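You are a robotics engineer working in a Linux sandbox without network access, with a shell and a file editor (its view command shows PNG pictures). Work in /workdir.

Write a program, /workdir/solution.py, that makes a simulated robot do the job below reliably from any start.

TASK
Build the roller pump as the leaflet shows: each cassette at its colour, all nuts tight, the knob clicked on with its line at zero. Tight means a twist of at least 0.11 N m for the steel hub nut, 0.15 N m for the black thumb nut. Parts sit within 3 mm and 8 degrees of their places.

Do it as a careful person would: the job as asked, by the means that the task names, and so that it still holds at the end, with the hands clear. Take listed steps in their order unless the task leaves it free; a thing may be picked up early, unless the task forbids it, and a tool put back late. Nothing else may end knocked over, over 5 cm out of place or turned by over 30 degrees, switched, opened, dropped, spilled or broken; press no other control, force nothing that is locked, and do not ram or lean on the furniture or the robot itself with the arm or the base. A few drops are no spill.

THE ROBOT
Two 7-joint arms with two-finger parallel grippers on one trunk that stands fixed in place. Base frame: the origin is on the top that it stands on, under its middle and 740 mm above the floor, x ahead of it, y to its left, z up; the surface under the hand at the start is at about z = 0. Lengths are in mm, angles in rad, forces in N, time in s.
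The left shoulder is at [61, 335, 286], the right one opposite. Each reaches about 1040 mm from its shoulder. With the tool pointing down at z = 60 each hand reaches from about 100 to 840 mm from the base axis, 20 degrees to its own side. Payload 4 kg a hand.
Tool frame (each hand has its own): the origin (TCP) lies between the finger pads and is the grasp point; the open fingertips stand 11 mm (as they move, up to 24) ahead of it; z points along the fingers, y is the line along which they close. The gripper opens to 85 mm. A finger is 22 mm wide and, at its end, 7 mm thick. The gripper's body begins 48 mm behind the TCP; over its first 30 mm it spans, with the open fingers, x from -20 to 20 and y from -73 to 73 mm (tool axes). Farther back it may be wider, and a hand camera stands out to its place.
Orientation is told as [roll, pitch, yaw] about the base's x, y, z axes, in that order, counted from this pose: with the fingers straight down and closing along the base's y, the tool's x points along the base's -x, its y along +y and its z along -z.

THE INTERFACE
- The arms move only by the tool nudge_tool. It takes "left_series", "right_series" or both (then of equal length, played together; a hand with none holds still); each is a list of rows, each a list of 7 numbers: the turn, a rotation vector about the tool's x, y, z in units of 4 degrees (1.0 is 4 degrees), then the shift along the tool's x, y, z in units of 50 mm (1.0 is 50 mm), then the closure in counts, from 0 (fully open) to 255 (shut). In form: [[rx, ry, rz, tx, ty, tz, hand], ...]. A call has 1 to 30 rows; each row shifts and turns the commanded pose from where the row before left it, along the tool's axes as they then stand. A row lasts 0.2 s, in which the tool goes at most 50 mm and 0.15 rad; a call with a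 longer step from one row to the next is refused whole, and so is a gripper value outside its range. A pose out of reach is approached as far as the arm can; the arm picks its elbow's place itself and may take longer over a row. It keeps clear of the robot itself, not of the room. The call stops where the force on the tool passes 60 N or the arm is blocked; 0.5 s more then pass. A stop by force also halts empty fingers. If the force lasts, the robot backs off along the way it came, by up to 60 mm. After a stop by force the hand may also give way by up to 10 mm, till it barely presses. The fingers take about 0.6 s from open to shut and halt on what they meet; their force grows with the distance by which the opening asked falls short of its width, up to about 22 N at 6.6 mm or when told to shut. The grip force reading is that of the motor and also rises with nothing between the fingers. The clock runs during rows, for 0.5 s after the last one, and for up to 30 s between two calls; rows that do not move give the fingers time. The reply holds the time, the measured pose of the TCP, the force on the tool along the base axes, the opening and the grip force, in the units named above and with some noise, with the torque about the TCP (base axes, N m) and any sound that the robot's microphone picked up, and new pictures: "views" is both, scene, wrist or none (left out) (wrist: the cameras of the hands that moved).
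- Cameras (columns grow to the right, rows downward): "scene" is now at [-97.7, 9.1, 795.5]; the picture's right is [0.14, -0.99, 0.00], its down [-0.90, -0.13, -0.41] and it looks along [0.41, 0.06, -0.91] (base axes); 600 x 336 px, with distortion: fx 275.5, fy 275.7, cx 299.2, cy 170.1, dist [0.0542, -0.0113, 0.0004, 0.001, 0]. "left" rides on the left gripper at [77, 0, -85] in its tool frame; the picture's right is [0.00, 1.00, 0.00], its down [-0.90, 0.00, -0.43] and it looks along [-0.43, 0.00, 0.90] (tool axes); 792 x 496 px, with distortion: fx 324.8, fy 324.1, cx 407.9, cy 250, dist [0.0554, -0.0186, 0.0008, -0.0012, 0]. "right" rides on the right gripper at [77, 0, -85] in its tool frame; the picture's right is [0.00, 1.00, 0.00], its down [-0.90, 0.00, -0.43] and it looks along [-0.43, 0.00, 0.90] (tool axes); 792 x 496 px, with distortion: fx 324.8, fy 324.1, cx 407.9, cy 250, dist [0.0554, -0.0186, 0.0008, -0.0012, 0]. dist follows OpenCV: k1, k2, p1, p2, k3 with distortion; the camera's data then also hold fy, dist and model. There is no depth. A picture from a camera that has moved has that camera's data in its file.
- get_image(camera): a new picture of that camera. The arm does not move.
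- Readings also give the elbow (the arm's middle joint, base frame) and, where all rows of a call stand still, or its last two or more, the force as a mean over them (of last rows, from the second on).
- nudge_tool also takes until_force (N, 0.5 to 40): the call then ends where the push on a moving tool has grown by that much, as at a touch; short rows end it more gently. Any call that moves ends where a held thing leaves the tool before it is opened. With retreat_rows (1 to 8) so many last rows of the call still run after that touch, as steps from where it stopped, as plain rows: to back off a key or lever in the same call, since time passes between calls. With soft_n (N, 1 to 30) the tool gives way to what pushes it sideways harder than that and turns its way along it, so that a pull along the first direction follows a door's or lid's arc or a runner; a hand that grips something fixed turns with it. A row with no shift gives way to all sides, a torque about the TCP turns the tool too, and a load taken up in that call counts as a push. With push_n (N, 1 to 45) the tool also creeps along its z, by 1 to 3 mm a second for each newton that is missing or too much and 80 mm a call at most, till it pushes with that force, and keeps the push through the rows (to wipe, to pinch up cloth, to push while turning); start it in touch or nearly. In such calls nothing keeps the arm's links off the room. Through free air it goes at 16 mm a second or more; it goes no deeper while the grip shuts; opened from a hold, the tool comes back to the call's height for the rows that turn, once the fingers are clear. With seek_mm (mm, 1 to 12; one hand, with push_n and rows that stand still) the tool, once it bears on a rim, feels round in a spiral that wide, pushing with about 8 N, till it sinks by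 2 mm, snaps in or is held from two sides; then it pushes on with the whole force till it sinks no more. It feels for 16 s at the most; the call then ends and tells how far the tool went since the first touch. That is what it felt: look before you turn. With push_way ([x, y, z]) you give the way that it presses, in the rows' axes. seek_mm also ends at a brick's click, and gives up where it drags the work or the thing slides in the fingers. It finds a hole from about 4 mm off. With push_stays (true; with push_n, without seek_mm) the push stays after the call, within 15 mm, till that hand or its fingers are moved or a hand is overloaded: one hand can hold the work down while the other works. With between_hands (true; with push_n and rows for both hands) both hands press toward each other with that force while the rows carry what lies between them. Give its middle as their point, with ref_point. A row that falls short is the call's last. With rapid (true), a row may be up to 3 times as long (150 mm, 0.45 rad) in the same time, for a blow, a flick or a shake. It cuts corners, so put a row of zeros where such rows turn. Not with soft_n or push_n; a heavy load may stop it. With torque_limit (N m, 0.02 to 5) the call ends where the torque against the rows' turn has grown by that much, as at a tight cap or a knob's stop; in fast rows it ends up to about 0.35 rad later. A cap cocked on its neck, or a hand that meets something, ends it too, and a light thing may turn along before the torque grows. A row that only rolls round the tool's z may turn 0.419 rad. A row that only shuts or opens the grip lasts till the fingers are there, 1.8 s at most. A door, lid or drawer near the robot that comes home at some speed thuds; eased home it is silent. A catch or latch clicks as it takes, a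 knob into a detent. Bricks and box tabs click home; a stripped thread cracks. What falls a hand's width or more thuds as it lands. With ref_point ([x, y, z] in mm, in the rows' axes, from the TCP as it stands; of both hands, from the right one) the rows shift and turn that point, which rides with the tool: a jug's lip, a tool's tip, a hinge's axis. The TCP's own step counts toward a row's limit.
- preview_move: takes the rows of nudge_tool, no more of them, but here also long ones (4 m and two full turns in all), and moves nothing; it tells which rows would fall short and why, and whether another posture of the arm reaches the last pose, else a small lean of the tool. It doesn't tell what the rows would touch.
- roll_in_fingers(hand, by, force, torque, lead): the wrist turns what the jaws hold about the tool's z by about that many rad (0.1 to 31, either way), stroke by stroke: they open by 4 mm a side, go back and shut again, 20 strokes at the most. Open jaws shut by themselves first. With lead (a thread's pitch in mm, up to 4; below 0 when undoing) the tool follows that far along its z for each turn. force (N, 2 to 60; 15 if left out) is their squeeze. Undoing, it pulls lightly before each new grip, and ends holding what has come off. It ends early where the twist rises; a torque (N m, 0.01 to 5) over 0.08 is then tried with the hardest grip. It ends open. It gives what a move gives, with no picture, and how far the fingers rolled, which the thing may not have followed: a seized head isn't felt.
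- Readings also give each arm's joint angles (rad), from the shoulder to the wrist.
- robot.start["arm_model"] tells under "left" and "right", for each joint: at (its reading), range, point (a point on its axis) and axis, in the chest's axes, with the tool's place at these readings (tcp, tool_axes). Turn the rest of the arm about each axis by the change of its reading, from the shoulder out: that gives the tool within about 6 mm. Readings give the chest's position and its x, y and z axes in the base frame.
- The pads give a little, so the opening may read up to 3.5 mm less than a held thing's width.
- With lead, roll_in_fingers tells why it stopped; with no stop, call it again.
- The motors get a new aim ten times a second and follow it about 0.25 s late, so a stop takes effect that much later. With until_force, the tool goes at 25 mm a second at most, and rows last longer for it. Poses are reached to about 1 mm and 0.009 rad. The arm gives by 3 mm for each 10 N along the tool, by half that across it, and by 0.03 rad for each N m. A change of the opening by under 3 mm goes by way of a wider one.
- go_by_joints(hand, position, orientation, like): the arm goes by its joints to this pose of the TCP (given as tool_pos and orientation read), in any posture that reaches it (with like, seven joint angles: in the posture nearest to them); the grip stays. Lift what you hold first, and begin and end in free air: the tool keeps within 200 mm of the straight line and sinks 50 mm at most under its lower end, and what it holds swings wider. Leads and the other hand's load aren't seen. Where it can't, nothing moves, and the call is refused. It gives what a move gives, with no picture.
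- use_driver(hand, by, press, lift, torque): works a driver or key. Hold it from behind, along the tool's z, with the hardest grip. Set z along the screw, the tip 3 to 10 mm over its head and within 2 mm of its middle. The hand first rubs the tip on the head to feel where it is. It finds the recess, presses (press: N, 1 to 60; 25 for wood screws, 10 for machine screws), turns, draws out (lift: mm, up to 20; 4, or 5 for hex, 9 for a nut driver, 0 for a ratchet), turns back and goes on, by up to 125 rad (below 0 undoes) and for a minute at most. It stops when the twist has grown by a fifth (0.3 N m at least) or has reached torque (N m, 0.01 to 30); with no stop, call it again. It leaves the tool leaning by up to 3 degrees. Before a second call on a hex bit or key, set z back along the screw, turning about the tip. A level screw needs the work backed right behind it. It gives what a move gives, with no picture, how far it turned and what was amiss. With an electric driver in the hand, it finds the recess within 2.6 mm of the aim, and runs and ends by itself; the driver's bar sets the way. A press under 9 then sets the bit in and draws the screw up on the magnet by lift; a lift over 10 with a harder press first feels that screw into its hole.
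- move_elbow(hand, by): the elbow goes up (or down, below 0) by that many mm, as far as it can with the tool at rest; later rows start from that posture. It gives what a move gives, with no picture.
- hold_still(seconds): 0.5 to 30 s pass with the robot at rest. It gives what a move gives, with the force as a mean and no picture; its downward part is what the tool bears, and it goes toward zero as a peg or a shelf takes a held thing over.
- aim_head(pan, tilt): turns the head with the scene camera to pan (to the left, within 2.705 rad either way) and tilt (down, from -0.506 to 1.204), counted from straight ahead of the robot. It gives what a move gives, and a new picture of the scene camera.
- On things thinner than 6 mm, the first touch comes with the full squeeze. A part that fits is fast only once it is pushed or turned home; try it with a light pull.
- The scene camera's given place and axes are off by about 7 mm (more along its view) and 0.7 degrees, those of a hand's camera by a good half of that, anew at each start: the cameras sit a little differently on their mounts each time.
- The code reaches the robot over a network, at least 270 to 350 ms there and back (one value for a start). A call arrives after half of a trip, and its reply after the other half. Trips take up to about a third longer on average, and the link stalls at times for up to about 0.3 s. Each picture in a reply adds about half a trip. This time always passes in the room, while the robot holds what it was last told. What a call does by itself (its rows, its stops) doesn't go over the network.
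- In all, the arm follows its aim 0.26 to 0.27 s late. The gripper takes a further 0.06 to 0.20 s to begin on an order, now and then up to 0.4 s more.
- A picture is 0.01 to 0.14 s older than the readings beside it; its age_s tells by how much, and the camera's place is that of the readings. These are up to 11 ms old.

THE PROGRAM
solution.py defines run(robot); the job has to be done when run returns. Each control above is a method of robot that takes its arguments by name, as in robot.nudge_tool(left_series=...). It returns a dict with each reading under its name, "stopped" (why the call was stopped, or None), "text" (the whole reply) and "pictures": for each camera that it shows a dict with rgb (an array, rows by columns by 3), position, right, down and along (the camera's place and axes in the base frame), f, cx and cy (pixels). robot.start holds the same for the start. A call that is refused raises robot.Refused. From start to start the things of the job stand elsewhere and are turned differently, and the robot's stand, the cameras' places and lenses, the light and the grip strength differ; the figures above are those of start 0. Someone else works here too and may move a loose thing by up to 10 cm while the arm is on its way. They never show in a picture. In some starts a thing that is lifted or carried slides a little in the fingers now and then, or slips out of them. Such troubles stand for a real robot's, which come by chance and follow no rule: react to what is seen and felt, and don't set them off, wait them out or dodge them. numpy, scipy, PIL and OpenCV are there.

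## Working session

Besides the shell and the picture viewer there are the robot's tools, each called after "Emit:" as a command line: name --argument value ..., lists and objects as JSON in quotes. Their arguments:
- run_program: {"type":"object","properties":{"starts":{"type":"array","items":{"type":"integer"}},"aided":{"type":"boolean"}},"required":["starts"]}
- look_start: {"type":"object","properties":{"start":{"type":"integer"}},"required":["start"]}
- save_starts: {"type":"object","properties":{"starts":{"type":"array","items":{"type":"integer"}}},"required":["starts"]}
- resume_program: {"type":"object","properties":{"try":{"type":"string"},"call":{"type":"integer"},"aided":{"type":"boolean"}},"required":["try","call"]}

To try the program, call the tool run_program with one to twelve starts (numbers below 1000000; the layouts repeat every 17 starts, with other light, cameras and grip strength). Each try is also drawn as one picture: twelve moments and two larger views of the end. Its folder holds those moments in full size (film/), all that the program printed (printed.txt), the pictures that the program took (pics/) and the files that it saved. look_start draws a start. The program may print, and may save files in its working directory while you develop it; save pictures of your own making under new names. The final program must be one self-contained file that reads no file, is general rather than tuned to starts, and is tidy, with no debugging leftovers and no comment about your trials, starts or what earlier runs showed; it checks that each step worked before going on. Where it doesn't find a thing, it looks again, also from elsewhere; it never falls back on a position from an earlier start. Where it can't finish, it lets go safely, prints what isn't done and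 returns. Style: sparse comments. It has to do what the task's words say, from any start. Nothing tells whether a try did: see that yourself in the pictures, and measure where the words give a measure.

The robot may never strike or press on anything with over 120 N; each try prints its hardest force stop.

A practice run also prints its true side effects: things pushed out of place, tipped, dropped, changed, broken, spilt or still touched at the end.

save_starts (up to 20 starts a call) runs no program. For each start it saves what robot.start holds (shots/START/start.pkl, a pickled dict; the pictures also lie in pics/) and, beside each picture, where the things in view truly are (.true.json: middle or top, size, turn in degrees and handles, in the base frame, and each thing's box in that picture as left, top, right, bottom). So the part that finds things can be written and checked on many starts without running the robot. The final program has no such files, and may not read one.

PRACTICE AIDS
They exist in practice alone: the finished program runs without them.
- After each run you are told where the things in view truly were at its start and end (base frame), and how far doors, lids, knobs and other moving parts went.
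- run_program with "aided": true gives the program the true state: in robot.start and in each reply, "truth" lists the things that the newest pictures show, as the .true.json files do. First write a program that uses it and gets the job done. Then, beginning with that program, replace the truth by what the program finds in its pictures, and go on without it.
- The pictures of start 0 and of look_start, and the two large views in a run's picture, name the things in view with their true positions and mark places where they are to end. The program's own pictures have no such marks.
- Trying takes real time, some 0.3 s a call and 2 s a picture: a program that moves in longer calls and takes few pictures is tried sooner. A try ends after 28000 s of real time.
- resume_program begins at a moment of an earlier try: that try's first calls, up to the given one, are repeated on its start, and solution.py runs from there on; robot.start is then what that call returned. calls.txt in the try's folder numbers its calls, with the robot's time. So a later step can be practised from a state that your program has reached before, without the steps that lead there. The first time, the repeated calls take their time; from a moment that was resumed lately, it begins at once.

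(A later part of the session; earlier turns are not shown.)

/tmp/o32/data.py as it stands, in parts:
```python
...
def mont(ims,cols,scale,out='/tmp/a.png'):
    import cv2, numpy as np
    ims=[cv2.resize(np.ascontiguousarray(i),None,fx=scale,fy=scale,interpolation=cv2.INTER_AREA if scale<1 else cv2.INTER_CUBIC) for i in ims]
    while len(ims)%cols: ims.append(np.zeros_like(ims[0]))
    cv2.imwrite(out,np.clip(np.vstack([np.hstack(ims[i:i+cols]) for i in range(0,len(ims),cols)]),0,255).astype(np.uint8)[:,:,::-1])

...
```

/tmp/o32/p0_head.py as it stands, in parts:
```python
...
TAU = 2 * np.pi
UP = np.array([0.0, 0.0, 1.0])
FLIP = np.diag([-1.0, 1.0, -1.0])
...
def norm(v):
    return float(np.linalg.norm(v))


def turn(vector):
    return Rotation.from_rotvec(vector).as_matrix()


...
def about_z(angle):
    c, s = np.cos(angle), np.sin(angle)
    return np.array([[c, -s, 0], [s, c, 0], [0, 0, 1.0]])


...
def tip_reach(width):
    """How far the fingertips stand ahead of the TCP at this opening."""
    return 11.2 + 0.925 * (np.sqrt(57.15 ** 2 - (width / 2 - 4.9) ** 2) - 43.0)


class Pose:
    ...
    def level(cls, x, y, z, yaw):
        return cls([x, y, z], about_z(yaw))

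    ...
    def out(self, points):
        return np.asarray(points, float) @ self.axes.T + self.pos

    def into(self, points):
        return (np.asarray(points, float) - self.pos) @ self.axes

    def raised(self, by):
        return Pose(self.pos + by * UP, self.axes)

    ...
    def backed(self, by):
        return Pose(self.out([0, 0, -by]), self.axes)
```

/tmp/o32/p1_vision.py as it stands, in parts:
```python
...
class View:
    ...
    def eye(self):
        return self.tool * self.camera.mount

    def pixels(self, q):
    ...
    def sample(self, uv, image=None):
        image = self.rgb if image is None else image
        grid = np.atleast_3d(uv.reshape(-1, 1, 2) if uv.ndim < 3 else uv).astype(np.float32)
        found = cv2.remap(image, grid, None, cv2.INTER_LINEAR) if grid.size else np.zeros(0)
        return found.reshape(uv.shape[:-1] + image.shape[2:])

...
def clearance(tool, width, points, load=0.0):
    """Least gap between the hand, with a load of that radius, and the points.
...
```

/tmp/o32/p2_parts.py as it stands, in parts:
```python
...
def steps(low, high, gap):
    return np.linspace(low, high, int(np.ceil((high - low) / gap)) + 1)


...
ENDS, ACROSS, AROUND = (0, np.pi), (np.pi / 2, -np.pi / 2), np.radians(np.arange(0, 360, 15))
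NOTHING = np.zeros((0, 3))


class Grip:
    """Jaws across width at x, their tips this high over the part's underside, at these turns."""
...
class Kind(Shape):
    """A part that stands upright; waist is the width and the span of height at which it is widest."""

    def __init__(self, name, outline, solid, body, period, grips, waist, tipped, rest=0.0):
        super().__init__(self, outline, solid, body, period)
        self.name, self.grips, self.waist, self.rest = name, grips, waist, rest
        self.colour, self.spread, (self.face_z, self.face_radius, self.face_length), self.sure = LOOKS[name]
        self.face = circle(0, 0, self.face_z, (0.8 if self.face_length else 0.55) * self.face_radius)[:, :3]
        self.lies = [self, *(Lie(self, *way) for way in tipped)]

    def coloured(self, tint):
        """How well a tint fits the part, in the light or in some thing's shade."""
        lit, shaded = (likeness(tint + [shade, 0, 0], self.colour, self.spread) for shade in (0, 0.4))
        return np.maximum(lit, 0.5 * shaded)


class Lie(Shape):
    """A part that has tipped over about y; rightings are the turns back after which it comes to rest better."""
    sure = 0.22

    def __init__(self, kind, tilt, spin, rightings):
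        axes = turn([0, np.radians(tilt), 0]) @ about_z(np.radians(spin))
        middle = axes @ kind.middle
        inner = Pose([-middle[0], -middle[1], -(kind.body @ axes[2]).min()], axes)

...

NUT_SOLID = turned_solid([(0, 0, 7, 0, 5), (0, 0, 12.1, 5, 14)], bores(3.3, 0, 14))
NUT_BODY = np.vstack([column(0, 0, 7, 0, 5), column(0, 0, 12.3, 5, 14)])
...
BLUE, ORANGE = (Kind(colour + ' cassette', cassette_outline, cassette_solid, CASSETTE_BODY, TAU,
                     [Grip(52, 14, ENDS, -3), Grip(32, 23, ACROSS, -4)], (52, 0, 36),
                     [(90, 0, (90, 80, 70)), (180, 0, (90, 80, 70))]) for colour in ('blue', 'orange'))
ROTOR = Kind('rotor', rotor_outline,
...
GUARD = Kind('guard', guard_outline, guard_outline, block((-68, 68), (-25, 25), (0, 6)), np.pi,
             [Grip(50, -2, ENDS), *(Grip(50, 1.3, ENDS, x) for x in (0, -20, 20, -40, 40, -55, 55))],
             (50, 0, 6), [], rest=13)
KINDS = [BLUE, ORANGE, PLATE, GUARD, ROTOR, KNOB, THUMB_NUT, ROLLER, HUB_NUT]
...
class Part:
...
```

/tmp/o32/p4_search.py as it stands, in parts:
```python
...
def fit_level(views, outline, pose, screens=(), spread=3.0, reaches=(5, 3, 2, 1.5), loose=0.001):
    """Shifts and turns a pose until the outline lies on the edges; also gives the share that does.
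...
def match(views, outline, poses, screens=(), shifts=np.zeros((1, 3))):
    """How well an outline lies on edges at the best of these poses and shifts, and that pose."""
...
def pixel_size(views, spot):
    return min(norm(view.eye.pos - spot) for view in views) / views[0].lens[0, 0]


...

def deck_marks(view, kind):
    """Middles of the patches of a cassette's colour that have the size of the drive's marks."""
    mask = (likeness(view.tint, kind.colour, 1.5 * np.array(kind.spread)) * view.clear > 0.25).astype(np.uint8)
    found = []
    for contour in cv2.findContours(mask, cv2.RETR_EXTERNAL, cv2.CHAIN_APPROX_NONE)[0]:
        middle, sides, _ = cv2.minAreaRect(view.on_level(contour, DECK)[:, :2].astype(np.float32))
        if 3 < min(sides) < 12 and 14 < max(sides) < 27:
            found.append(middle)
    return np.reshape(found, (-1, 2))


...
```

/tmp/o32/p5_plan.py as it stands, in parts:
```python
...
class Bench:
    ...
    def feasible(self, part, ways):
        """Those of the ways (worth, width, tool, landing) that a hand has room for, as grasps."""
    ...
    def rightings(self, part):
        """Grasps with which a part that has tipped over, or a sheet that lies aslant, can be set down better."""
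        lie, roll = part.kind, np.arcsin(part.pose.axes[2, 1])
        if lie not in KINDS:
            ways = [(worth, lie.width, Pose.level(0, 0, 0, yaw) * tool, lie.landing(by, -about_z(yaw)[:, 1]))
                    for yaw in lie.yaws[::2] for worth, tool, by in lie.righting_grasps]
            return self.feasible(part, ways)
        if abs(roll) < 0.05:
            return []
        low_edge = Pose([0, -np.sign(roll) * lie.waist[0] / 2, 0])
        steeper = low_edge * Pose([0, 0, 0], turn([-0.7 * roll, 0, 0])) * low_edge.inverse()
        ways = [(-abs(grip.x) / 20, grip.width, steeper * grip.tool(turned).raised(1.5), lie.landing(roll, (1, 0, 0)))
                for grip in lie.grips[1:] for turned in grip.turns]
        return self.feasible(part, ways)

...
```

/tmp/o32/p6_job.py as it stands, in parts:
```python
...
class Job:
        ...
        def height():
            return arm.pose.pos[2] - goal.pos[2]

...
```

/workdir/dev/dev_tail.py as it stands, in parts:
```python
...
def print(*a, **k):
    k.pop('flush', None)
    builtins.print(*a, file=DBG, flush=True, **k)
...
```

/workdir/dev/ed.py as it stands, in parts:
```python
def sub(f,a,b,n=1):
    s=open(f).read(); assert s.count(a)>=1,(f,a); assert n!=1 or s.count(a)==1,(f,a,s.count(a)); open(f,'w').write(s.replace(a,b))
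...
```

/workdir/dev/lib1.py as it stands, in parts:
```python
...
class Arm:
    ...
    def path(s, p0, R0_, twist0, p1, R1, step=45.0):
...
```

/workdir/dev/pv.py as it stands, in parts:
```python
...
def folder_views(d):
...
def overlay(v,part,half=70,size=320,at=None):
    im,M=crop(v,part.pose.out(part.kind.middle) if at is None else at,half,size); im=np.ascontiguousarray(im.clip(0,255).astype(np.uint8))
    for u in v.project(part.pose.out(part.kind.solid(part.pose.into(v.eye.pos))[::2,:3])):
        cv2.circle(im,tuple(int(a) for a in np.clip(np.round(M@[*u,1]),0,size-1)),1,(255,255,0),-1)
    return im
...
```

```bash
cd /workdir/dev; cat dev_truth.py dev_tail.py x6.py x10.py; cat data.py; ls; ls ../runs | tail -50 | tr '\n' ' '
```

```text
KIND_OF = {'pump rotor': ROTOR, 'pump roller': ROLLER, 'rotor plate': PLATE, 'blue hose cassette': BLUE,
           'orange hose cassette': ORANGE, 'pump guard': GUARD, 'steel hub nut': HUB_NUT,
           'black thumb nut': THUMB_NUT, 'speed knob': KNOB}


def truth_pose(t):
    n = t['name']
    P = Pose.level(*t['centre'][:2], t['foot_top_z'][0], np.radians(t['yaw']))
    if 'cassette' in n: return P * Pose([17, 0, 0])
    if n == 'speed knob': return P * Pose.level(0, 0, 0, np.pi / 2)
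    if n == 'leaflet': return P * Pose.level(0, 0, 0, np.pi / 2) * Pose([-98, 0, 0])
    if n == 'pump drive': return P * Pose.level(0, 0, 0, np.pi / 2) * Pose([17.02, 0.05, DECK])
    return P


def fill_from_truth(bench, things):
    bench.loose = []
    for t in things:
        n = t['name']
        if n in KIND_OF: bench.loose.append(Part(KIND_OF[n], truth_pose(t)))
        elif n == 'leaflet': bench.leaflet = truth_pose(t)
        elif n == 'pump drive': bench.drive = truth_pose(t)
        elif n == 'guard rest': bench.rest = truth_pose(t)


import pickle, time, traceback
np.set_printoptions(precision=2, suppress=True, linewidth=200)
LOG, STATE = [], dict(calls=0, t=0.0, tag='')
BY_NAME = {k.name: k for k in KINDS}
QUICK, ROLLS, TURNS = False, 4, 12.5


import builtins
DBG = open('dbg.txt', 'w')
def print(*a, **k):
    k.pop('flush', None)
    builtins.print(*a, file=DBG, flush=True, **k)
def say(*a):
    builtins.print(*a); print(*a)


def dbg(*a):
    STATE['tag'] = str(a[0])
    print('[%d %.0f]' % (STATE['calls'], STATE['t']), *(('%.2f' % x) if isinstance(x, (float, np.floating)) else x for x in a), flush=True)


class Recorder:
    def __init__(self, robot):
        self._r, self.start, self.Refused = robot, robot.start, robot.Refused

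    def __getattr__(self, name):
        def call(**kw):
            STATE['calls'] += 1
            r = getattr(self._r, name)(**kw)
            STATE['t'] = r.get('t', STATE['t'])
            odd = [l for l in r['text'].split('\n') if l and not l.startswith(('t:', 'left_', 'right_', 'chest', 'head', 'left joints', 'right joints', 'every row')) and 'picture' not in l[:30]]
            if odd: print('   <%d %s>' % (STATE['calls'], name), ' | '.join(odd)[:600], flush=True)
            keep = {k: v for k, v in r.items() if k != 'text'}
            if r.get('pictures'):
                keep['pictures'] = {h: {**p, 'rgb': cv2.imencode('.jpg', p['rgb'], [1, 97, cv2.IMWRITE_JPEG_SAMPLING_FACTOR, cv2.IMWRITE_JPEG_SAMPLING_FACTOR_444])[1]} for h, p in r['pictures'].items()}
            LOG.append((STATE['calls'], name, kw, keep))
            return r
        return call


def pk(p): return None if p is None else (p.pos, p.axes)
def up(p): return None if p is None else Pose(*p)


def snapshot(job):
    b = job.bench
    return dict(calls=STATE['calls'], cams=[(pk(a.camera.mount), a.camera.biases, a.closure) for a in job.arms], drive=pk(b.drive),
                leaflet=pk(b.leaflet), rest=pk(b.rest), turn=b.rotor_turn, table=b.table, filled=[s.filled for s in b.seats],
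                loose=[(p.kind.name, pk(p.pose)) for p in b.loose], lies=[p.kind.upright.lies.index(p.kind) for p in b.loose])


def restore(job, s):
    b = job.bench
    STATE['calls'] = s['calls']
    for a, (e, bi, c) in zip(job.arms, s['cams']):
        a.camera.mount, a.camera.biases, a.closure = up(e) if len(e) == 2 else camera_mount(e), bi, c
        a.camera.bias = turn(np.mean(bi, 0))
    b.drive, b.leaflet, b.rest, b.rotor_turn = up(s['drive']), up(s['leaflet']), up(s['rest']), s['turn']
    d = b.drive.pos
    b.table = s.get('table', np.array([[-70, d[1] - 700], [d[0] + 430, d[1] + 700]]))
    b.walls = walls(b.table)
    for seat, f in zip(b.seats, s['filled']): seat.filled = f
    b.loose = [Part(BY_NAME[n].lies[i], up(p)) for (n, p), i in zip(s['loose'], s.get('lies', [0] * 20))]


SNAPS = []


def checkpoint(job, name):
    SNAPS.append((name, snapshot(job)))
    dbg('CHECKPOINT', name)


def report(job):
    arm = job.last_arm
    dbg('  at', arm.name, arm.pose.pos, np.degrees(yaw_and_lean(arm.pose.axes)[1]), arm.width, arm.force)


def run(robot):
    robot = Recorder(robot)
    try:
        experiment(robot)
    except Exception:
        say(traceback.format_exc()[-400:])
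        print(traceback.format_exc())
    print('cpu', time.process_time())
    pickle.dump((LOG, SNAPS), open('log.pkl', 'wb'))


def resume(robot, run, name):
    import glob
    snaps = dict(pickle.load(open(glob.glob('/workdir/runs/%s*/log.pkl' % run)[0], 'rb'))[1])
    job = Job.__new__(Job)
    if 'arm_model' not in robot.start:
        robot.start = {**robot.start, 'arm_model': pickle.load(open('/workdir/shots/0/start.pkl', 'rb'))['arm_model']}
    job.__init__(robot)
    restore(job, snaps[name])
    return job



def true_state(arm, kind, near):
    c = [x for x in arm.reply.get('truth') or [] if KIND_OF.get(x['name']) is kind]
    c.sort(key=lambda x: norm(np.subtract(x['centre'][:2], near[:2])))
    return c and (c[0]['centre'], c[0]['tilt'])


def experiment(robot):
    job = Job(robot)
    job.persist(job.survey)
    bench = job.bench
    rng = np.random.default_rng(int(robot.start['right_tool_pos'][0] * 10))
    checkpoint(job, 'surveyed')
    order = [ROLLER, HUB_NUT, KNOB, PLATE, THUMB_NUT, ROTOR, BLUE, GUARD]
    k0 = int(rng.integers(8))
    result = []
    inspect = job.inspect

    def told(guess):
        inspect(guess)
        dbg('   truth', true_state(job.last_arm, guess.kind.upright, guess.pose.pos))
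    job.inspect = told

    def mend():
        for _ in range(8):
            if bench.missing():
                job.find_missing(3)
                if bench.missing(): raise Stuck('not found')
            odd = [p for p in bench.loose if p.kind not in KINDS or (p.kind is GUARD and not bench.mountings(p))]
            if not odd: return
            if not any(chain(map(job.bring_out, odd + bench.beside(odd[0])), map(job.slide_out, odd))): raise Trouble('no hand can')
        raise Stuck('rounds')

    def step():
        for arm in job.arms:
            if arm.load: job.set_down(arm)
        mend()

    for kind in (order * 3)[k0:]:
        if STATE['t'] > 560: break
        ways = best_first(g for p in bench.loose if p.kind is kind for g in bench.mountings(p)[:1])
        if not ways: continue
        grasp, t0 = ways[0], STATE['t']
        arm = grasp.arm
        try:
            job.pick(grasp)
            if kind is not GUARD:
                held = Grasp(0, arm, Part(kind, arm.pose * arm.load.pose), arm.load.width, arm.load.pose.inverse())
                spot = next(bench.free_places(held)).pos
                high = rng.uniform(70, 130)
                for yaw in rng.permutation(AROUND):
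                    goal = Pose(spot + high * UP, attitude(yaw) @ turn([0, 1.35, 0]))
                    if (clearance(goal, 85, bench.obstacles(arm)) > 15 and arm.spare_reach(goal) > 20
                            and abs(arm.twist(goal) - np.pi) < 2.2 and bench.route(arm, goal)[1] < 1):
                        job.go(arm, goal)
                        break
            else:
                arm.move(Pose(arm.pose.out([rng.uniform(-40, 40), rng.uniform(-35, 35), 0]), arm.pose.axes))
            arm.jaws(arm.width + 14)
            arm.load = None
            job.get_clear(arm)
            dbg('DROPPED', kind.name, arm.pose.pos)
        except Trouble as e:
            dbg('trouble in setup', e)
            job.get_clear(arm)
        n0, t1 = STATE['calls'], STATE['t']
        try:
            job.persist(step)
            result.append('%s %.0fs' % (kind.name, STATE['t'] - t1))
            checkpoint(job, 'mended %d' % len(result))
        except Stuck as e:
            result.append('%s STUCK %s' % (kind.name, e))
            break
    say(result)
    job.withdraw()


def true_state(arm, kind, near):
    c = [x for x in arm.reply.get('truth') or [] if KIND_OF.get(x['name']) is kind]
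    c.sort(key=lambda x: norm(np.subtract(x['centre'][:2], near[:2])))
    return c and (c[0]['centre'], c[0]['tilt'])


def experiment(robot):
    job = Job(robot)
    job.persist(job.survey)
    bench = job.bench
    rng = np.random.default_rng(int(robot.start['right_tool_pos'][0] * 10))
    checkpoint(job, 'surveyed')
    order = [ROLLER, HUB_NUT, ROLLER, KNOB, THUMB_NUT]
    k0 = int(rng.integers(5))
    fixed = cKDTree(np.vstack([bench.drive.out(block((-92, 58), (-80, 80), (-DECK, 0), 2)),
                               bench.leaflet.out(block((2, 192), (-211, 211), (0, 4), 2))]))

    def gap(p): return fixed.query(p.points)[0].min()
    result = []
    inspect = job.inspect

    def told(guess):
        inspect(guess)
        dbg('   truth', true_state(job.last_arm, guess.kind.upright, guess.pose.pos))
    job.inspect = told

    def mend():
        for _ in range(8):
            if bench.missing():
                job.find_missing(3)
                if bench.missing(): raise Stuck('not found')
            odd = [p for p in bench.loose if p.kind not in KINDS or (p.kind.upright is STATE.get('kind') and min(gap(p), 99) < 12)]
            if not odd: return
            if not any(chain(map(job.bring_out, odd + bench.beside(odd[0])), map(job.slide_out, odd))): raise Trouble('no hand can')
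        raise Stuck('rounds')

    def step():
        for arm in job.arms:
            if arm.load: job.set_down(arm)
        mend()


    def tip(kind):
        grasp = best_first(g for p in bench.loose if p.kind is kind for g in bench.mountings(p)[:1])[0]
        arm = grasp.arm
        job.pick(grasp)
        held = Grasp(0, arm, Part(kind, arm.pose * arm.load.pose), arm.load.width, arm.load.pose.inverse())
        spot = next(bench.free_places(held)).pos
        for yaw in rng.permutation(AROUND):
            goal = Pose(spot + rng.uniform(65, 90) * UP, attitude(yaw) @ turn([0, 1.35, 0]))
            if (clearance(goal, 85, bench.obstacles(arm)) > 15 and arm.spare_reach(goal) > 20
                    and abs(arm.twist(goal) - np.pi) < 2.2 and bench.route(arm, goal)[1] < 1):
                job.go(arm, goal)
                break
        arm.jaws(arm.width + 14)
        arm.load = None
        job.get_clear(arm)
        job.find_missing(3)

    def stage(part):
        others = cKDTree(np.vstack([p.points for p in bench.loose if p is not part] + [bench.rest.out(REST_BODY)]))
        for attempt in range(40):
            where = rng.choice(['drive', 'drive', 'leaflet'])
            if where == 'drive':
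                way = bench.drive.axes @ about_z(rng.uniform(0, TAU))[0]
                at = bench.drive.out([-17, 0, 0]) + 150 * way
            else:
                side = rng.choice([-1, 1])
                way, at = side * bench.leaflet.axes[:, 1], bench.leaflet.out([rng.uniform(20, 170), side * 260, 0])
            there, stop = Part(part.kind, Pose.level(*at[:2], 0, rng.uniform(0, TAU))), rng.uniform(2.5, 4.5)
            for _ in range(12):
                there.pose = Pose(there.pose.pos - (gap(there) - stop) * way, there.pose.axes)
            if others.query(there.points)[0].min() < 30: continue
            for g in bench.supposing(part, there.pose, bench.movings)[:6]:
                if min(clearance((there.pose * g.tool).raised(z), g.width, bench.obstacles(g.arm, part)) for z in (10, 25, 50, 90)) > 2 and bench.room(g.arm, g.goal, g.width, SPREAD, bench.obstacles(g.arm, part)) > 0 and bench.can_carry(g, there.pose):
                    dbg('STAGING', where, there.pose.pos, stop)
                    job.pick(g)
                    job.set_down(g.arm, there.pose)
                    return where
        return None

    for kind in (order * 3)[k0:]:
        if STATE['t'] > 600: break
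        STATE['kind'] = kind
        where = lie = None
        try:
            if rng.random() < 0.65: tip(kind)
            parts = sorted((p for p in bench.loose if p.kind.upright is kind), key=lambda p: (p.kind in KINDS, p.kind in KINDS and -min(len(bench.mountings(p)), 1)))
            if parts:
                lie = kind.lies.index(parts[0].kind)
                where = stage(parts[0])
                dbg('STAGED', kind.name, lie, where, [round(gap(p), 1) for p in bench.loose if p.kind.upright is kind])
        except (Trouble, robot.Refused) as e:
            dbg('trouble in setup', e)
            job.get_clear(job.last_arm)
        t1 = STATE['t']
        try:
            job.persist(step)
            result.append('%s%s %s %.0fs' % (kind.name, lie, where, STATE['t'] - t1))
            checkpoint(job, 'mended %d' % len(result))
        except Stuck as e:
            result.append('%s%s %s STUCK %s' % (kind.name, lie, where, e))
            break
    say(result)
    job.withdraw()
import pickle, glob, sys
def src(*names):
    return ''.join(open('/workdir/dev/'+n).read() for n in names)
def load(path):
    d=pickle.load(open(path+'/log.pkl','rb')); return d
def mont(ims,cols,scale,out='/tmp/a.png'):
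    import cv2, numpy as np
    ims=[cv2.resize(np.ascontiguousarray(i),None,fx=scale,fy=scale,interpolation=cv2.INTER_AREA if scale<1 else cv2.INTER_CUBIC) for i in ims]
    while len(ims)%cols: ims.append(np.zeros_like(ims[0]))
    cv2.imwrite(out,np.clip(np.vstack([np.hstack(ims[i:i+cols]) for i in range(0,len(ims),cols)]),0,255).astype(np.uint8)[:,:,::-1])

def dataset(n,G,calibrated=True):
    """views [(tag,hand,View)], truth, drive pose, start"""
    import pickle
    D=load('/workdir/runs/007_start%d'%n); C=pickle.load(open('/workdir/dev/calcache.pkl','rb'))[n]
    cams={h:G['Camera']() for h in ('left','right')}
    if calibrated:
        for h in cams: cams[h].mount=G['camera_mount'](C[h][0])
    return [(t,h,G['View'](r,h,cams[h])) for t,h,r in D[0]],D[1],G['Pose'].level(*C['left'][1],C['left'][2]),D[2]
STARTS=[1,2,4,6,7,8,9,10,12,13,14,16]
def draw(v,pts,col=(255,0,0),im=None,s=1):
    import cv2,numpy as np
    im=np.ascontiguousarray(v.rgb.astype(np.uint8)) if im is None else im
    for u in v.project(pts): cv2.circle(im,(int(round((u[0]+.5)*s-.5)),int(round((u[1]+.5)*s-.5))),1 if s==1 else 1,col,-1)
    return im

def log(run):
    import cv2
    L,S=pickle.load(open(glob.glob('/workdir/runs/%s*/log.pkl'%run)[0],'rb'))
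    for n,name,kw,r in L:
        for h,p in (r.get('pictures') or {}).items():
            p['rgb']=cv2.imdecode(p['rgb'],1)
    return L,S
def pics(L): return {n:(h,r) for n,name,kw,r in L for h in (r.get('pictures') or {})}

def case_views(c,G):
    import cv2, numpy as np
    out=[]
    for h,r in c['views']:
        e,bi,_=c['snap']['cams'][h=='right']
        cam=G['Camera'](); cam.mount=G['Pose'](*e); cam.biases=list(bi)*8; cam.bias=G['turn'](np.mean(bi,0))
        r={**r,'pictures':{h:{**r['pictures'][h],'rgb':cv2.imdecode(r['pictures'][h]['rgb'],1)}}}
        out.append(G['View'](r,h,cam))
    return out
def crop(v,pt,half_mm,size=192,im=None):
    import cv2, numpy as np
    pt=np.array(pt,float); u=v.project(pt[None])[0]; s=size/(2*half_mm*v.lens[0,0]/v.eye.into(pt)[2])
    M=np.array([[s,0,size/2-s*u[0]],[0,s,size/2-s*u[1]]])
    return cv2.warpAffine(v.rgb if im is None else im,M,(size,size),flags=cv2.INTER_CUBIC),M
a1.py
a10.py
a11.py
a2.py
a3.py
a4.py
a5.py
a6.py
a7.py
a8.py
a9.py
b1.py
b10.py
b11.py
b2.py
b3.py
b4.py
b5.py
b6.py
b7.py
b8.py
b9.py
build.sh
c1.py
cal006.pkl
cal1.py
cal2.py
calcache.pkl
cases.pkl
d1.py
d2.py
d3.py
d4.py
d5.py
data.py
dbg.txt
dev_tail.py
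dev_truth.py
e1.py
e2.py
e3.py
e4.py
ed.py
ex1.py
ex2.py
ex3.py
ex4.py
ex5.py
f1.py
f2.py
f3.py
f4.py
f5.py
f6.py
f7.py
final.sh
final_v1.py
final_v2.py
fk.py
g1.py
g2.py
h1.py
layouts.pkl
leaf_err.pkl
leaf_err2.pkl
lib0.py
lib1.py
m1.py
m2.py
m3.py
m4.py
m5.py
m6.py
m7.py
meas1.py
meas2.py
mock.py
mont.py
moves.pkl
old
old13
old15
old18
old20
old22
old32
old34
old_p6_job.txt
p0_head.py
p1_vision.py
p2_parts.py
p3_arm.py
p4_search.py
p5_plan.py
p6_job.py
prof.py
pv.py
s1.py
s2.py
s3.py
s4.py
s5.py
s6.py
t_edge.py
t_edge2.py
t_fk.py
t_geo.py
t_geo2.py
t_geo3.py
t_hand.py
t_id.py
t_leaf.py
t_leaf2.py
t_leaf3.py
t_leaf4.py
t_leaf5.py
t_lie.py
t_link.py
t_link2.py
t_plan.py
t_r.py
t_riv.py
t_stat.py
t_sus.py
t_tab.py
t_tab2.py
t_why.py
v1.py
v2.py
vis0.py
x1.py
x10.py
x11.py
x12.py
x13.py
x14.py
x2.py
x3.py
x4.py
x5.py
x6.py
x7.py
x8.py
x9.py
025_start213 025_start214 025_start215 025_start216 025_start217 025_start218 025_start219 025_start220 025_start221 025_start222 025_start223 026_start215 027_start215 028_start0 029_start520 029_start521 029_start522 029_start523 029_start524 029_start525 029_start526 029_start527 029_start528 029_start529 030_start521 031_start529 032_start530 032_start531 032_start532 032_start533 032_start534 032_start535 032_start536 032_start537 033_start538 033_start539 033_start540 033_start541 034_start224 034_start225 034_start226 034_start227 034_start228 034_start229 034_start230 034_start231 034_start232 034_start233 034_start234 034_start235 
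```

```bash
cd /workdir/dev; cat ed.py; cat > /tmp/edit1.py <<'EOF'
import sys; sys.path.insert(0,'/workdir/dev')
from ed import *

# ---- parts
sub('p2_parts.py', '''    def __init__(self, name, outline, solid, body, period, grips, waist, tipped, rest=0.0):
        super().__init__(self, outline, solid, body, period)
        self.name, self.grips, self.waist, self.rest = name, grips, waist, rest
''', '''    def __init__(self, name, outline, solid, body, period, grips, waist, tipped, pinches=None, rest=0.0):
        super().__init__(self, outline, solid, body, period)
        self.name, self.grips, self.waist, self.rest = name, grips, waist, rest
        self.inner, self.spins = Pose([0, 0, 0]), [np.eye(3)] if pinches else turn(np.outer(AROUND, UP))
        self.pinches = pinches or [(waist[0], spin, [0], [0], steps(*waist[1:], 6)[1:]) for spin in self.spins[:12]]
''')
sub('p2_parts.py', '''    """A part that stands upright; waist is the width and the span of height at which it is widest."""
''', '''    """A part that stands upright; waist is the width and the span of height at which it is widest.

    A pinch is a width, axes whose y the jaws close along, and the x, y and z of the places between the pads.
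    """
''')
a = open('p2_parts.py').read()
i, j = a.index('class Lie(Shape):'), a.index('NUT_SOLID =')
new = '''class Tilted(Shape):
    """A part that rests at any other attitude; inner is its pose as it does."""
    sure, grips = 0.22, []

    def __init__(self, kind, axes):
        middle = axes @ kind.middle
        self.inner = inner = Pose([-middle[0], -middle[1], -(kind.body @ axes[2]).min()], axes)

        def solid(eye):
            edges = kind.solid(inner.into(eye))
            return np.hstack([inner.out(edges[:, :3]), edges[:, 3:6] @ axes.T, edges[:, 6:9] @ axes.T, edges[:, 9:]])

        super().__init__(kind, solid, solid, inner.out(kind.body), TAU)
        self.name, self.face = kind.name, inner.out(kind.face)

    def spares(self, tool, width):
        """Whether the hand can close at this pose with only its pads on the part."""
        return all(clearance(tool.backed(back).raised(99), width + 6, self.body + 99 * UP) > 0.5 for back in (0, 15, 30))

    def best_landing(self, tool, width):
        """The cost of the best way to set it down near one of its known lies when it is held so, and that way."""
        kind, back = self.upright, -tool.axes[:, 2]
        ups = np.array([spin @ lie.inner.axes[2] for lie in kind.lies for spin in kind.spins])
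        leans = np.arccos(np.clip(ups @ self.inner.axes.T @ back, -1, 1))
        costs = 3 * np.arccos(ups[:, 2]) + 2 * leans + 10 * np.maximum(leans - STEEPEST, 0)
        up, lean = self.inner.axes @ ups[costs.argmin()], leans[costs.argmin()]
        for short in np.arange(max(0.0, lean - STEEPEST), min(lean, 0.85), 0.15):
            aim = np.sin(lean - short) * up + np.sin(short) * back
            pivot = np.cross(aim, UP) + 1e-9
            landing = self.landing(np.arccos(aim[2] / norm(aim)), pivot / norm(pivot))
            if clearance((landing * tool).raised(4), width + 13, NOTHING) > 10:
                return costs.min() + 5 * short + landing.out(self.middle)[2] / 8, landing
        return np.inf, None

    @cached_property
    def righting_grasps(self):
        """Ways to take it and put it down turned, as (worth, width, the tool in its frame, its landing)."""
        ways = []
        for (width, axes, *spans), angle, depth in product(self.upright.pinches, AROUND, (10, 4)):
            for spot in product(*spans):
                tool = (self.inner * Pose(spot, axes @ turn([0, angle, 0]))).backed(tip_reach(width) - depth)
                if tool.axes[2, 2] < -0.45 and self.spares(tool, width):
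                    cost, landing = self.best_landing(tool, width)
                    worth = depth / 2 - cost - norm(spot - self.upright.middle) / 12 - 6 * tool.axes[2, 2]
                    ways += [(worth, width, tool * Pose.level(0, 0, 0, end), landing) for end in ENDS if landing]
        return ways


class Lie(Tilted):
    """A part that has tipped over about y; rightings are the turns back after which it comes to rest better."""

    def __init__(self, kind, tilt, spin, rightings):
        super().__init__(kind, turn([0, np.radians(tilt), 0]) @ about_z(np.radians(spin)))
        self.rightings = np.radians(rightings)
        self.width, low, high = kind.waist
        self.waist = self.inner.out(steps(low, high, 1)[:, None] * UP)
        x, _, z = self.waist.mean(0)
        self.grips = [Grip(self.width, max(1.5, z - 9), ACROSS if spin == 90 else ENDS, x)]
        for turned in AROUND[2:12:2]:
            width = np.ptp(self.body @ about_z(turned)[:, 1])
            self.grips += [Grip(width, max(1.5, self.height / 2 - 9), (turned, turned + np.pi))] * bool(width < 68)
        self.grips = [grip for grip in self.grips if self.spares(grip.tool(grip.turns[0]), grip.width)]
        if tilt == 180 and kind.solid is not cassette_solid:
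            self.period, self.yaws = kind.period % TAU, AROUND

    @cached_property
    def righting_grasps(self):
        ways, pads = [], [0, 0, tip_reach(self.width) - 12]
        spots = list(product(np.arange(1.5, self.height, 3), self.waist[:, 0].mean() + np.arange(-20, 21, 2)))
        for turned, lean in product(ENDS, np.radians(range(-72, 73, 9))):
            tools = [Grip(self.width, tips, x=x).tool(turned, lean) for tips, x in spots]
            held = [(np.abs(tool.into(self.waist) - pads) < 11.5)[:, ::2].all(1) for tool in tools]
            options = [(min(12, pad.sum()) - 0.2 * abs(tool.into(self.waist[pad])[:, 0].mean()) - 2 * rank, tool, by)
                       for tool, pad in zip(tools, held) if pad.sum() > min(4, len(pad) - 2)
                       for rank, by in enumerate(self.rightings)]
            for worth, tool, by in sorted(options, key=lambda option: -option[0]):
                if (all(clearance(pose, self.width, NOTHING) > 10 for pose in (self.landing(by) * tool, tool))
                        and self.spares(tool, self.width)):
                    ways.append((worth, tool, by))
                    break
        return [(worth, self.width, Pose.level(0, 0, 0, yaw) * tool, self.landing(by, -about_z(yaw)[:, 1]))
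                for yaw in self.yaws[::2] for worth, tool, by in ways]


'''
open('p2_parts.py','w').write(a[:i]+new+a[j:])
sub('p2_parts.py', '''NOTHING = np.zeros((0, 3))
''', '''NOTHING = np.zeros((0, 3))
SIDES, FACES = np.eye(3), turn([np.pi / 2, 0, 0])
STEEPEST = 0.85
''')
sub('p2_parts.py', '''                     [(90, 0, (90, 80, 70)), (180, 0, (90, 80, 70))]) for colour in ('blue', 'orange'))''',
'''                     [(90, 0, (90, 80, 70)), (180, 0, (90, 80, 70))],
                     [(52, SIDES, (-12, -4, 4), [0], (10, 18, 26)), (36, FACES, (-8, 2), (-14, 0, 14), [18])])
                for colour in ('blue', 'orange'))''')
sub('p2_parts.py', '''             (50, 0, 6), [], rest=13)''',
'''             (50, 0, 6), [], [(50, SIDES, steps(-56, 56, 19), [0], [3]),
                              (6, FACES, (-58, -42, -26, 26, 42, 58), (-14, 14), [3])], rest=13)''')

# ---- planning
sub('p5_plan.py', '''            ways = [(worth, lie.width, Pose.level(0, 0, 0, yaw) * tool, lie.landing(by, -about_z(yaw)[:, 1]))
                    for yaw in lie.yaws[::2] for worth, tool, by in lie.righting_grasps]
            return self.feasible(part, ways)
''', '''            return self.feasible(part, lie.righting_grasps)
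''')

# ---- search
sub('p4_search.py', '''def deck_marks(view, kind):''', '''class Tumbler:
    """Tries a part at any attitude on blurred pictures, and refines the best tries on ever sharper ones."""

    def __init__(self, views, kind):
        self.views, self.kind, self.random = views, kind, np.random.default_rng(0)
        self.sides = Rotation.random(150, random_state=self.random).apply(UP)
        solids = (kind.solid(kind.middle + 230 * side) for side in self.sides)
        self.outlines = np.array([solid[np.linspace(0, len(solid) - 1, 40).astype(int), :9] for solid in solids])
        self.outlines[..., :3] -= kind.middle
        self.hull = kind.body[::3] - kind.middle
        self.cues = [np.dstack([view.ridges, kind.coloured(view.tint)]) * view.clear[..., None] for view in views]

    def middles(self, turns, feet):
        return feet - (turns[:, 2] @ self.hull.T).min(1, keepdims=True) * UP

    def rate(self, turns, feet, blur):
        """How well edges and colour match at these attitudes, with the lowest point at the feet's height."""
        scores, places = 0, self.middles(turns, feet)
        for view, cues in zip(self.views, self.cues):
            size = blur / pixel_size([view], places.mean(0))
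            cues = cv2.GaussianBlur(cues.astype(np.float32), (0, 0), size)
            axes, middles = view.eye.axes.T @ turns, view.eye.into(places)[:, None]
            edges = self.outlines[(-middles @ axes @ self.sides.T)[:, 0].argmax(1)]
            points, along = (edges[..., k:k + 3] @ axes.transpose(0, 2, 1) for k in (0, 6))
            uv = view.pixels(middles + points)
            dx, dy = np.moveaxis(view.pixels(middles + points + along) - uv, -1, 0)
            seen = view.sample(uv, cues)
            ridges = (seen[..., 0] * (dy * dy - dx * dx) - seen[..., 1] * 2 * dx * dy) / (dx * dx + dy * dy + 1e-9)
            colour = view.sample(0.75 * uv[:, ::2] + 0.25 * view.pixels(middles), cues)[..., 2]
            scores += (1 + size / 1.2) * ridges.mean(1) + 0.3 * colour.mean(1)
        return scores

    def poses(self, low, high):
        """The likeliest poses with the part's foot in the box between two corners."""
        blur, tries = 2 + self.kind.radius / 12, []
        for _ in range(6):
            turns = Rotation.random(25000, random_state=self.random).as_matrix()
            feet = self.random.uniform(low, high, (25000, 3))
            best = np.argsort(-self.rate(turns, feet, blur))[:350]
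            tries.append((turns[best], feet[best]))
        turns, feet = map(np.concatenate, zip(*tries))
        levers = np.ptp(self.hull, axis=0)[np.array([[1, 2], [0, 2], [0, 1]])].max(1) / 2
        while (count := len(turns)) > 12:
            brood = min(60, 25000 // count)
            jolts = self.random.normal(0, 0.7 * blur, (brood, count, 6)) * np.linspace(0, 1.3, brood)[:, None, None]
            jolts = jolts.reshape(-1, 6)
            turns = np.tile(turns, (brood, 1, 1)) @ turn(jolts[:, :3] / levers)
            feet = np.clip(np.tile(feet, (brood, 1)) + jolts[:, 3:], low, high)
            scores = self.rate(turns, feet, blur)
            best = scores.reshape(brood, count).argmax(0) * count + np.arange(count)
            best = best[np.argsort(-scores[best])[:int(0.6 * count)]]
            turns, feet, blur = turns[best], feet[best], max(0.7, 0.8 * blur)
        return [Pose(middle - axes @ self.kind.middle, axes) for axes, middle in zip(turns, self.middles(turns, feet))]


def any_lie(views, kind, low, high, screens):
    """Fits of a part at any attitude, each with how well its edges match."""
    for pose in Tumbler(views, kind).poses(low, high):
        pose = fit_level(views, kind.solid, pose, screens, 3, (4, 3, 2, 1.5), 3)[0]
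        axes = pose.axes @ FLIP if kind is GUARD and pose.axes[2, 2] < 0 else pose.axes
        shape = Tilted(kind, axes)
        part = Part(shape, Pose(pose.out(kind.middle) - shape.inner.out(kind.middle)))
        yield match(views, shape.solid, [part.pose], screens)[0], part


def deck_marks(view, kind):''')
EOF
python /tmp/edit1.py && cat > h2.py <<'EOF'
from pv import *
if __name__=='__main__':
    ims=[]
    view,drive,ns=folder_views('../runs/034_start229')
    for pair in ((328,332,391),(393,459,461)):
        t=time.time(); vs=[view(n) for n in pair]; r=sorted(any_lie(vs,ORANGE,np.array([245,-510,0.]),np.array([335,-420,0.]),[]),key=lambda o:-o[0]); p=r[0][1]
        print(pair,p.pose.pos,p.kind.inner.axes[2],np.array([a for a,_ in r]),'%.1f'%(time.time()-t)); ims.append(overlay(vs[0],p))
    t=time.time(); g=p.kind.righting_grasps; print(len(g),time.time()-t)
    for w,wd,tool,l in sorted(g,key=lambda o:-o[0])[:12:2]: print('%.1f'%w,wd,tool.pos,tool.axes[:,2],(l*tool).axes[:,2],(l*p.kind.inner).axes[2])
    view,drive,ns=folder_views('../runs/034_start235'); print([n for n in ns if n>340])
    for pair in ((365,367,369),(369,371,365),(360,362,365),(360,369,371),(362,367,371),(362,367,369)):
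        t=time.time(); vs=[view(n) for n in pair]; r=sorted(any_lie(vs,GUARD,np.array([270,-175,0.]),np.array([360,-85,110.]),[]),key=lambda o:-o[0]); p=r[0][1]
        print(pair,p.pose.pos,p.kind.inner.axes[2],np.array([a for a,_ in r]),'%.1f'%(time.time()-t)); ims.append(overlay(vs[1],p,95))
        if pair[0]==365: q=p
    t=time.time(); g=q.kind.righting_grasps; print(len(g),time.time()-t)
    for w,wd,tool,l in sorted(g,key=lambda o:-o[0])[::30]: print('%.1f'%w,wd,tool.pos,tool.axes[:,2],(l*tool).axes[:,2],(l*q.kind.inner).axes[2])
    mont(ims,4,1)
EOF
export OMP_NUM_THREADS=1 OPENBLAS_NUM_THREADS=1; python h2.py
```

```text
def sub(f,a,b,n=1):
    s=open(f).read(); assert s.count(a)>=1,(f,a); assert n!=1 or s.count(a)==1,(f,a,s.count(a)); open(f,'w').write(s.replace(a,b))
def cut(f,a,b,new):
    s=open(f).read(); assert s.count(a)==1,(f,a,s.count(a)); i=s.index(a); j=s.index(b,i+1) if b else len(s); open(f,'w').write(s[:i]+new+s[j:])
(328, 332, 391) [ 280.54 -475.71   -2.04] [-0.37  0.93 -0.02] [0.62 0.62 0.62 0.62 0.6  0.6  0.6  0.6  0.6  0.6  0.6  0.59] 4.8
(393, 459, 461) [ 280.7  -475.68    0.01] [-0.37 -0.93  0.  ] [0.62 0.62 0.62 0.62 0.62 0.62 0.62 0.62 0.62 0.62 0.62 0.62] 4.6
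164 0.05748486518859863
0.6 36 [-0.   -0.04 47.32] [ 0.3   0.26 -0.92] [-0.54 -0.46 -0.71] [-1.  0.  0.]
0.3 36 [-2.2  -1.9  45.58] [ 0.47  0.41 -0.78] [-0.38 -0.32 -0.87] [-1.  0.  0.]
-0.2 36 [ 3.92  3.25 60.35] [ 0.3   0.26 -0.92] [-0.54 -0.46 -0.71] [-1.  0.  0.]
-0.3 36 [-3.98 -3.41 43.16] [ 0.61  0.52 -0.59] [-0.2  -0.17 -0.97] [-1.  0.  0.]
-0.5 36 [ 1.73  1.38 58.61] [ 0.47  0.41 -0.78] [-0.38 -0.32 -0.87] [-1.  0.  0.]
-0.5 36 [-6.13 -5.19 32.55] [ 0.47  0.41 -0.78] [-0.38 -0.32 -0.87] [-1.  0.  0.]
[345, 347, 349, 352, 355, 358, 360, 362, 365, 367, 369, 371, 373, 375, 377, 379, 382, 384, 386, 388, 391, 393, 395, 398, 400, 402, 404, 408, 410, 413, 415, 417, 419, 421, 423, 425, 428, 430, 432, 434, 436, 438, 440, 442, 445, 448, 450, 452, 454, 456, 458, 461, 463, 465, 467, 469, 471, 475, 477, 479, 482, 484, 486, 488, 490, 492, 496]
(365, 367, 369) [ 294.92 -150.17   60.99] [-0.01  0.79  0.61] [0.5  0.5  0.5  0.5  0.5  0.5  0.5  0.5  0.49 0.44 0.07 0.03] 5.0
(369, 371, 365) [ 293.6  -149.98   58.17] [-0.01  0.79  0.62] [0.51 0.51 0.51 0.51 0.39 0.37 0.37 0.36 0.35 0.34 0.33 0.25] 5.1
(360, 362, 365) [ 295.61 -149.23   62.4 ] [ 0.02 -0.79  0.61] [0.48 0.48 0.48 0.48 0.47 0.47 0.47 0.47 0.41 0.4  0.22 0.1 ] 5.0
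(360, 369, 371) [ 298.17 -161.22   31.42] [ 0.64 -0.58  0.51] [0.43 0.42 0.4  0.4  0.38 0.37 0.36 0.31 0.3  0.29 0.29 0.27] 5.2
(362, 367, 371) [ 295.47 -148.91   61.53] [ 0.01 -0.79  0.62] [0.48 0.48 0.48 0.48 0.43 0.43 0.43 0.33 0.31 0.3  0.19 0.1 ] 5.2
(362, 367, 369) [ 295.47 -149.01   61.67] [ 0.01 -0.79  0.62] [0.47 0.47 0.37 0.37 0.31 0.3  0.29 0.29 0.28 0.25 0.18 0.13] 5.0
386 0.18433499336242676
7.9 50 [-8.49 -1.54 28.64] [ 0.78  0.14 -0.61] [-0.01  0.04 -1.  ] [-0.04  0.    1.  ]
3.4 50 [-16.43  15.99  32.4 ] [ 0.78  0.14 -0.61] [-0.01  0.04 -1.  ] [-0.04  0.    1.  ]
1.8 50 [-19.69  34.37  32.5 ] [ 0.78  0.14 -0.61] [-0.01  0.04 -1.  ] [-0.04  0.    1.  ]
0.2 50 [ -9.61 -12.12  30.87] [ 0.76 -0.37 -0.53] [ 0.04 -0.36 -0.93] [-0.15  0.    0.99]
-1.9 50 [  1.48 -51.1   27.48] [ 0.76 -0.37 -0.53] [ 0.01 -0.22 -0.98] [-0.3   0.    0.96]
-10.6 6 [ 21.94 -26.37  43.78] [-0.63  0.16 -0.76] [-0.75  0.   -0.66] [0.17 0.64 0.75]
-12.2 6 [-4.29 18.41 20.75] [-0.61  0.4  -0.68] [-0.74  0.14 -0.66] [0.33 0.57 0.75]
-13.4 6 [ 21.98 -31.62  42.63] [-0.43 -0.58 -0.69] [-0.64 -0.39 -0.66] [-0.33  0.57  0.75]
-13.8 6 [11.74 18.15 41.09] [-0.55  0.62 -0.56] [-0.7   0.28 -0.66] [0.47 0.47 0.75]
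-14.8 6 [-3.07 36.76 26.55] [-0.63  0.16 -0.76] [-0.75  0.   -0.66] [0.17 0.64 0.75]
-15.2 6 [  8.45 -35.21  24.58] [-0.61  0.4  -0.68] [-0.74  0.14 -0.66] [0.33 0.57 0.75]
-16.4 6 [  7.71 -31.01  24.6 ] [-0.43 -0.58 -0.69] [-0.64 -0.39 -0.66] [-0.33  0.57  0.75]
-17.7 6 [ 14.05 -66.71  24.42] [-0.61  0.4  -0.68] [-0.74  0.14 -0.66] [0.33 0.57 0.75]
```

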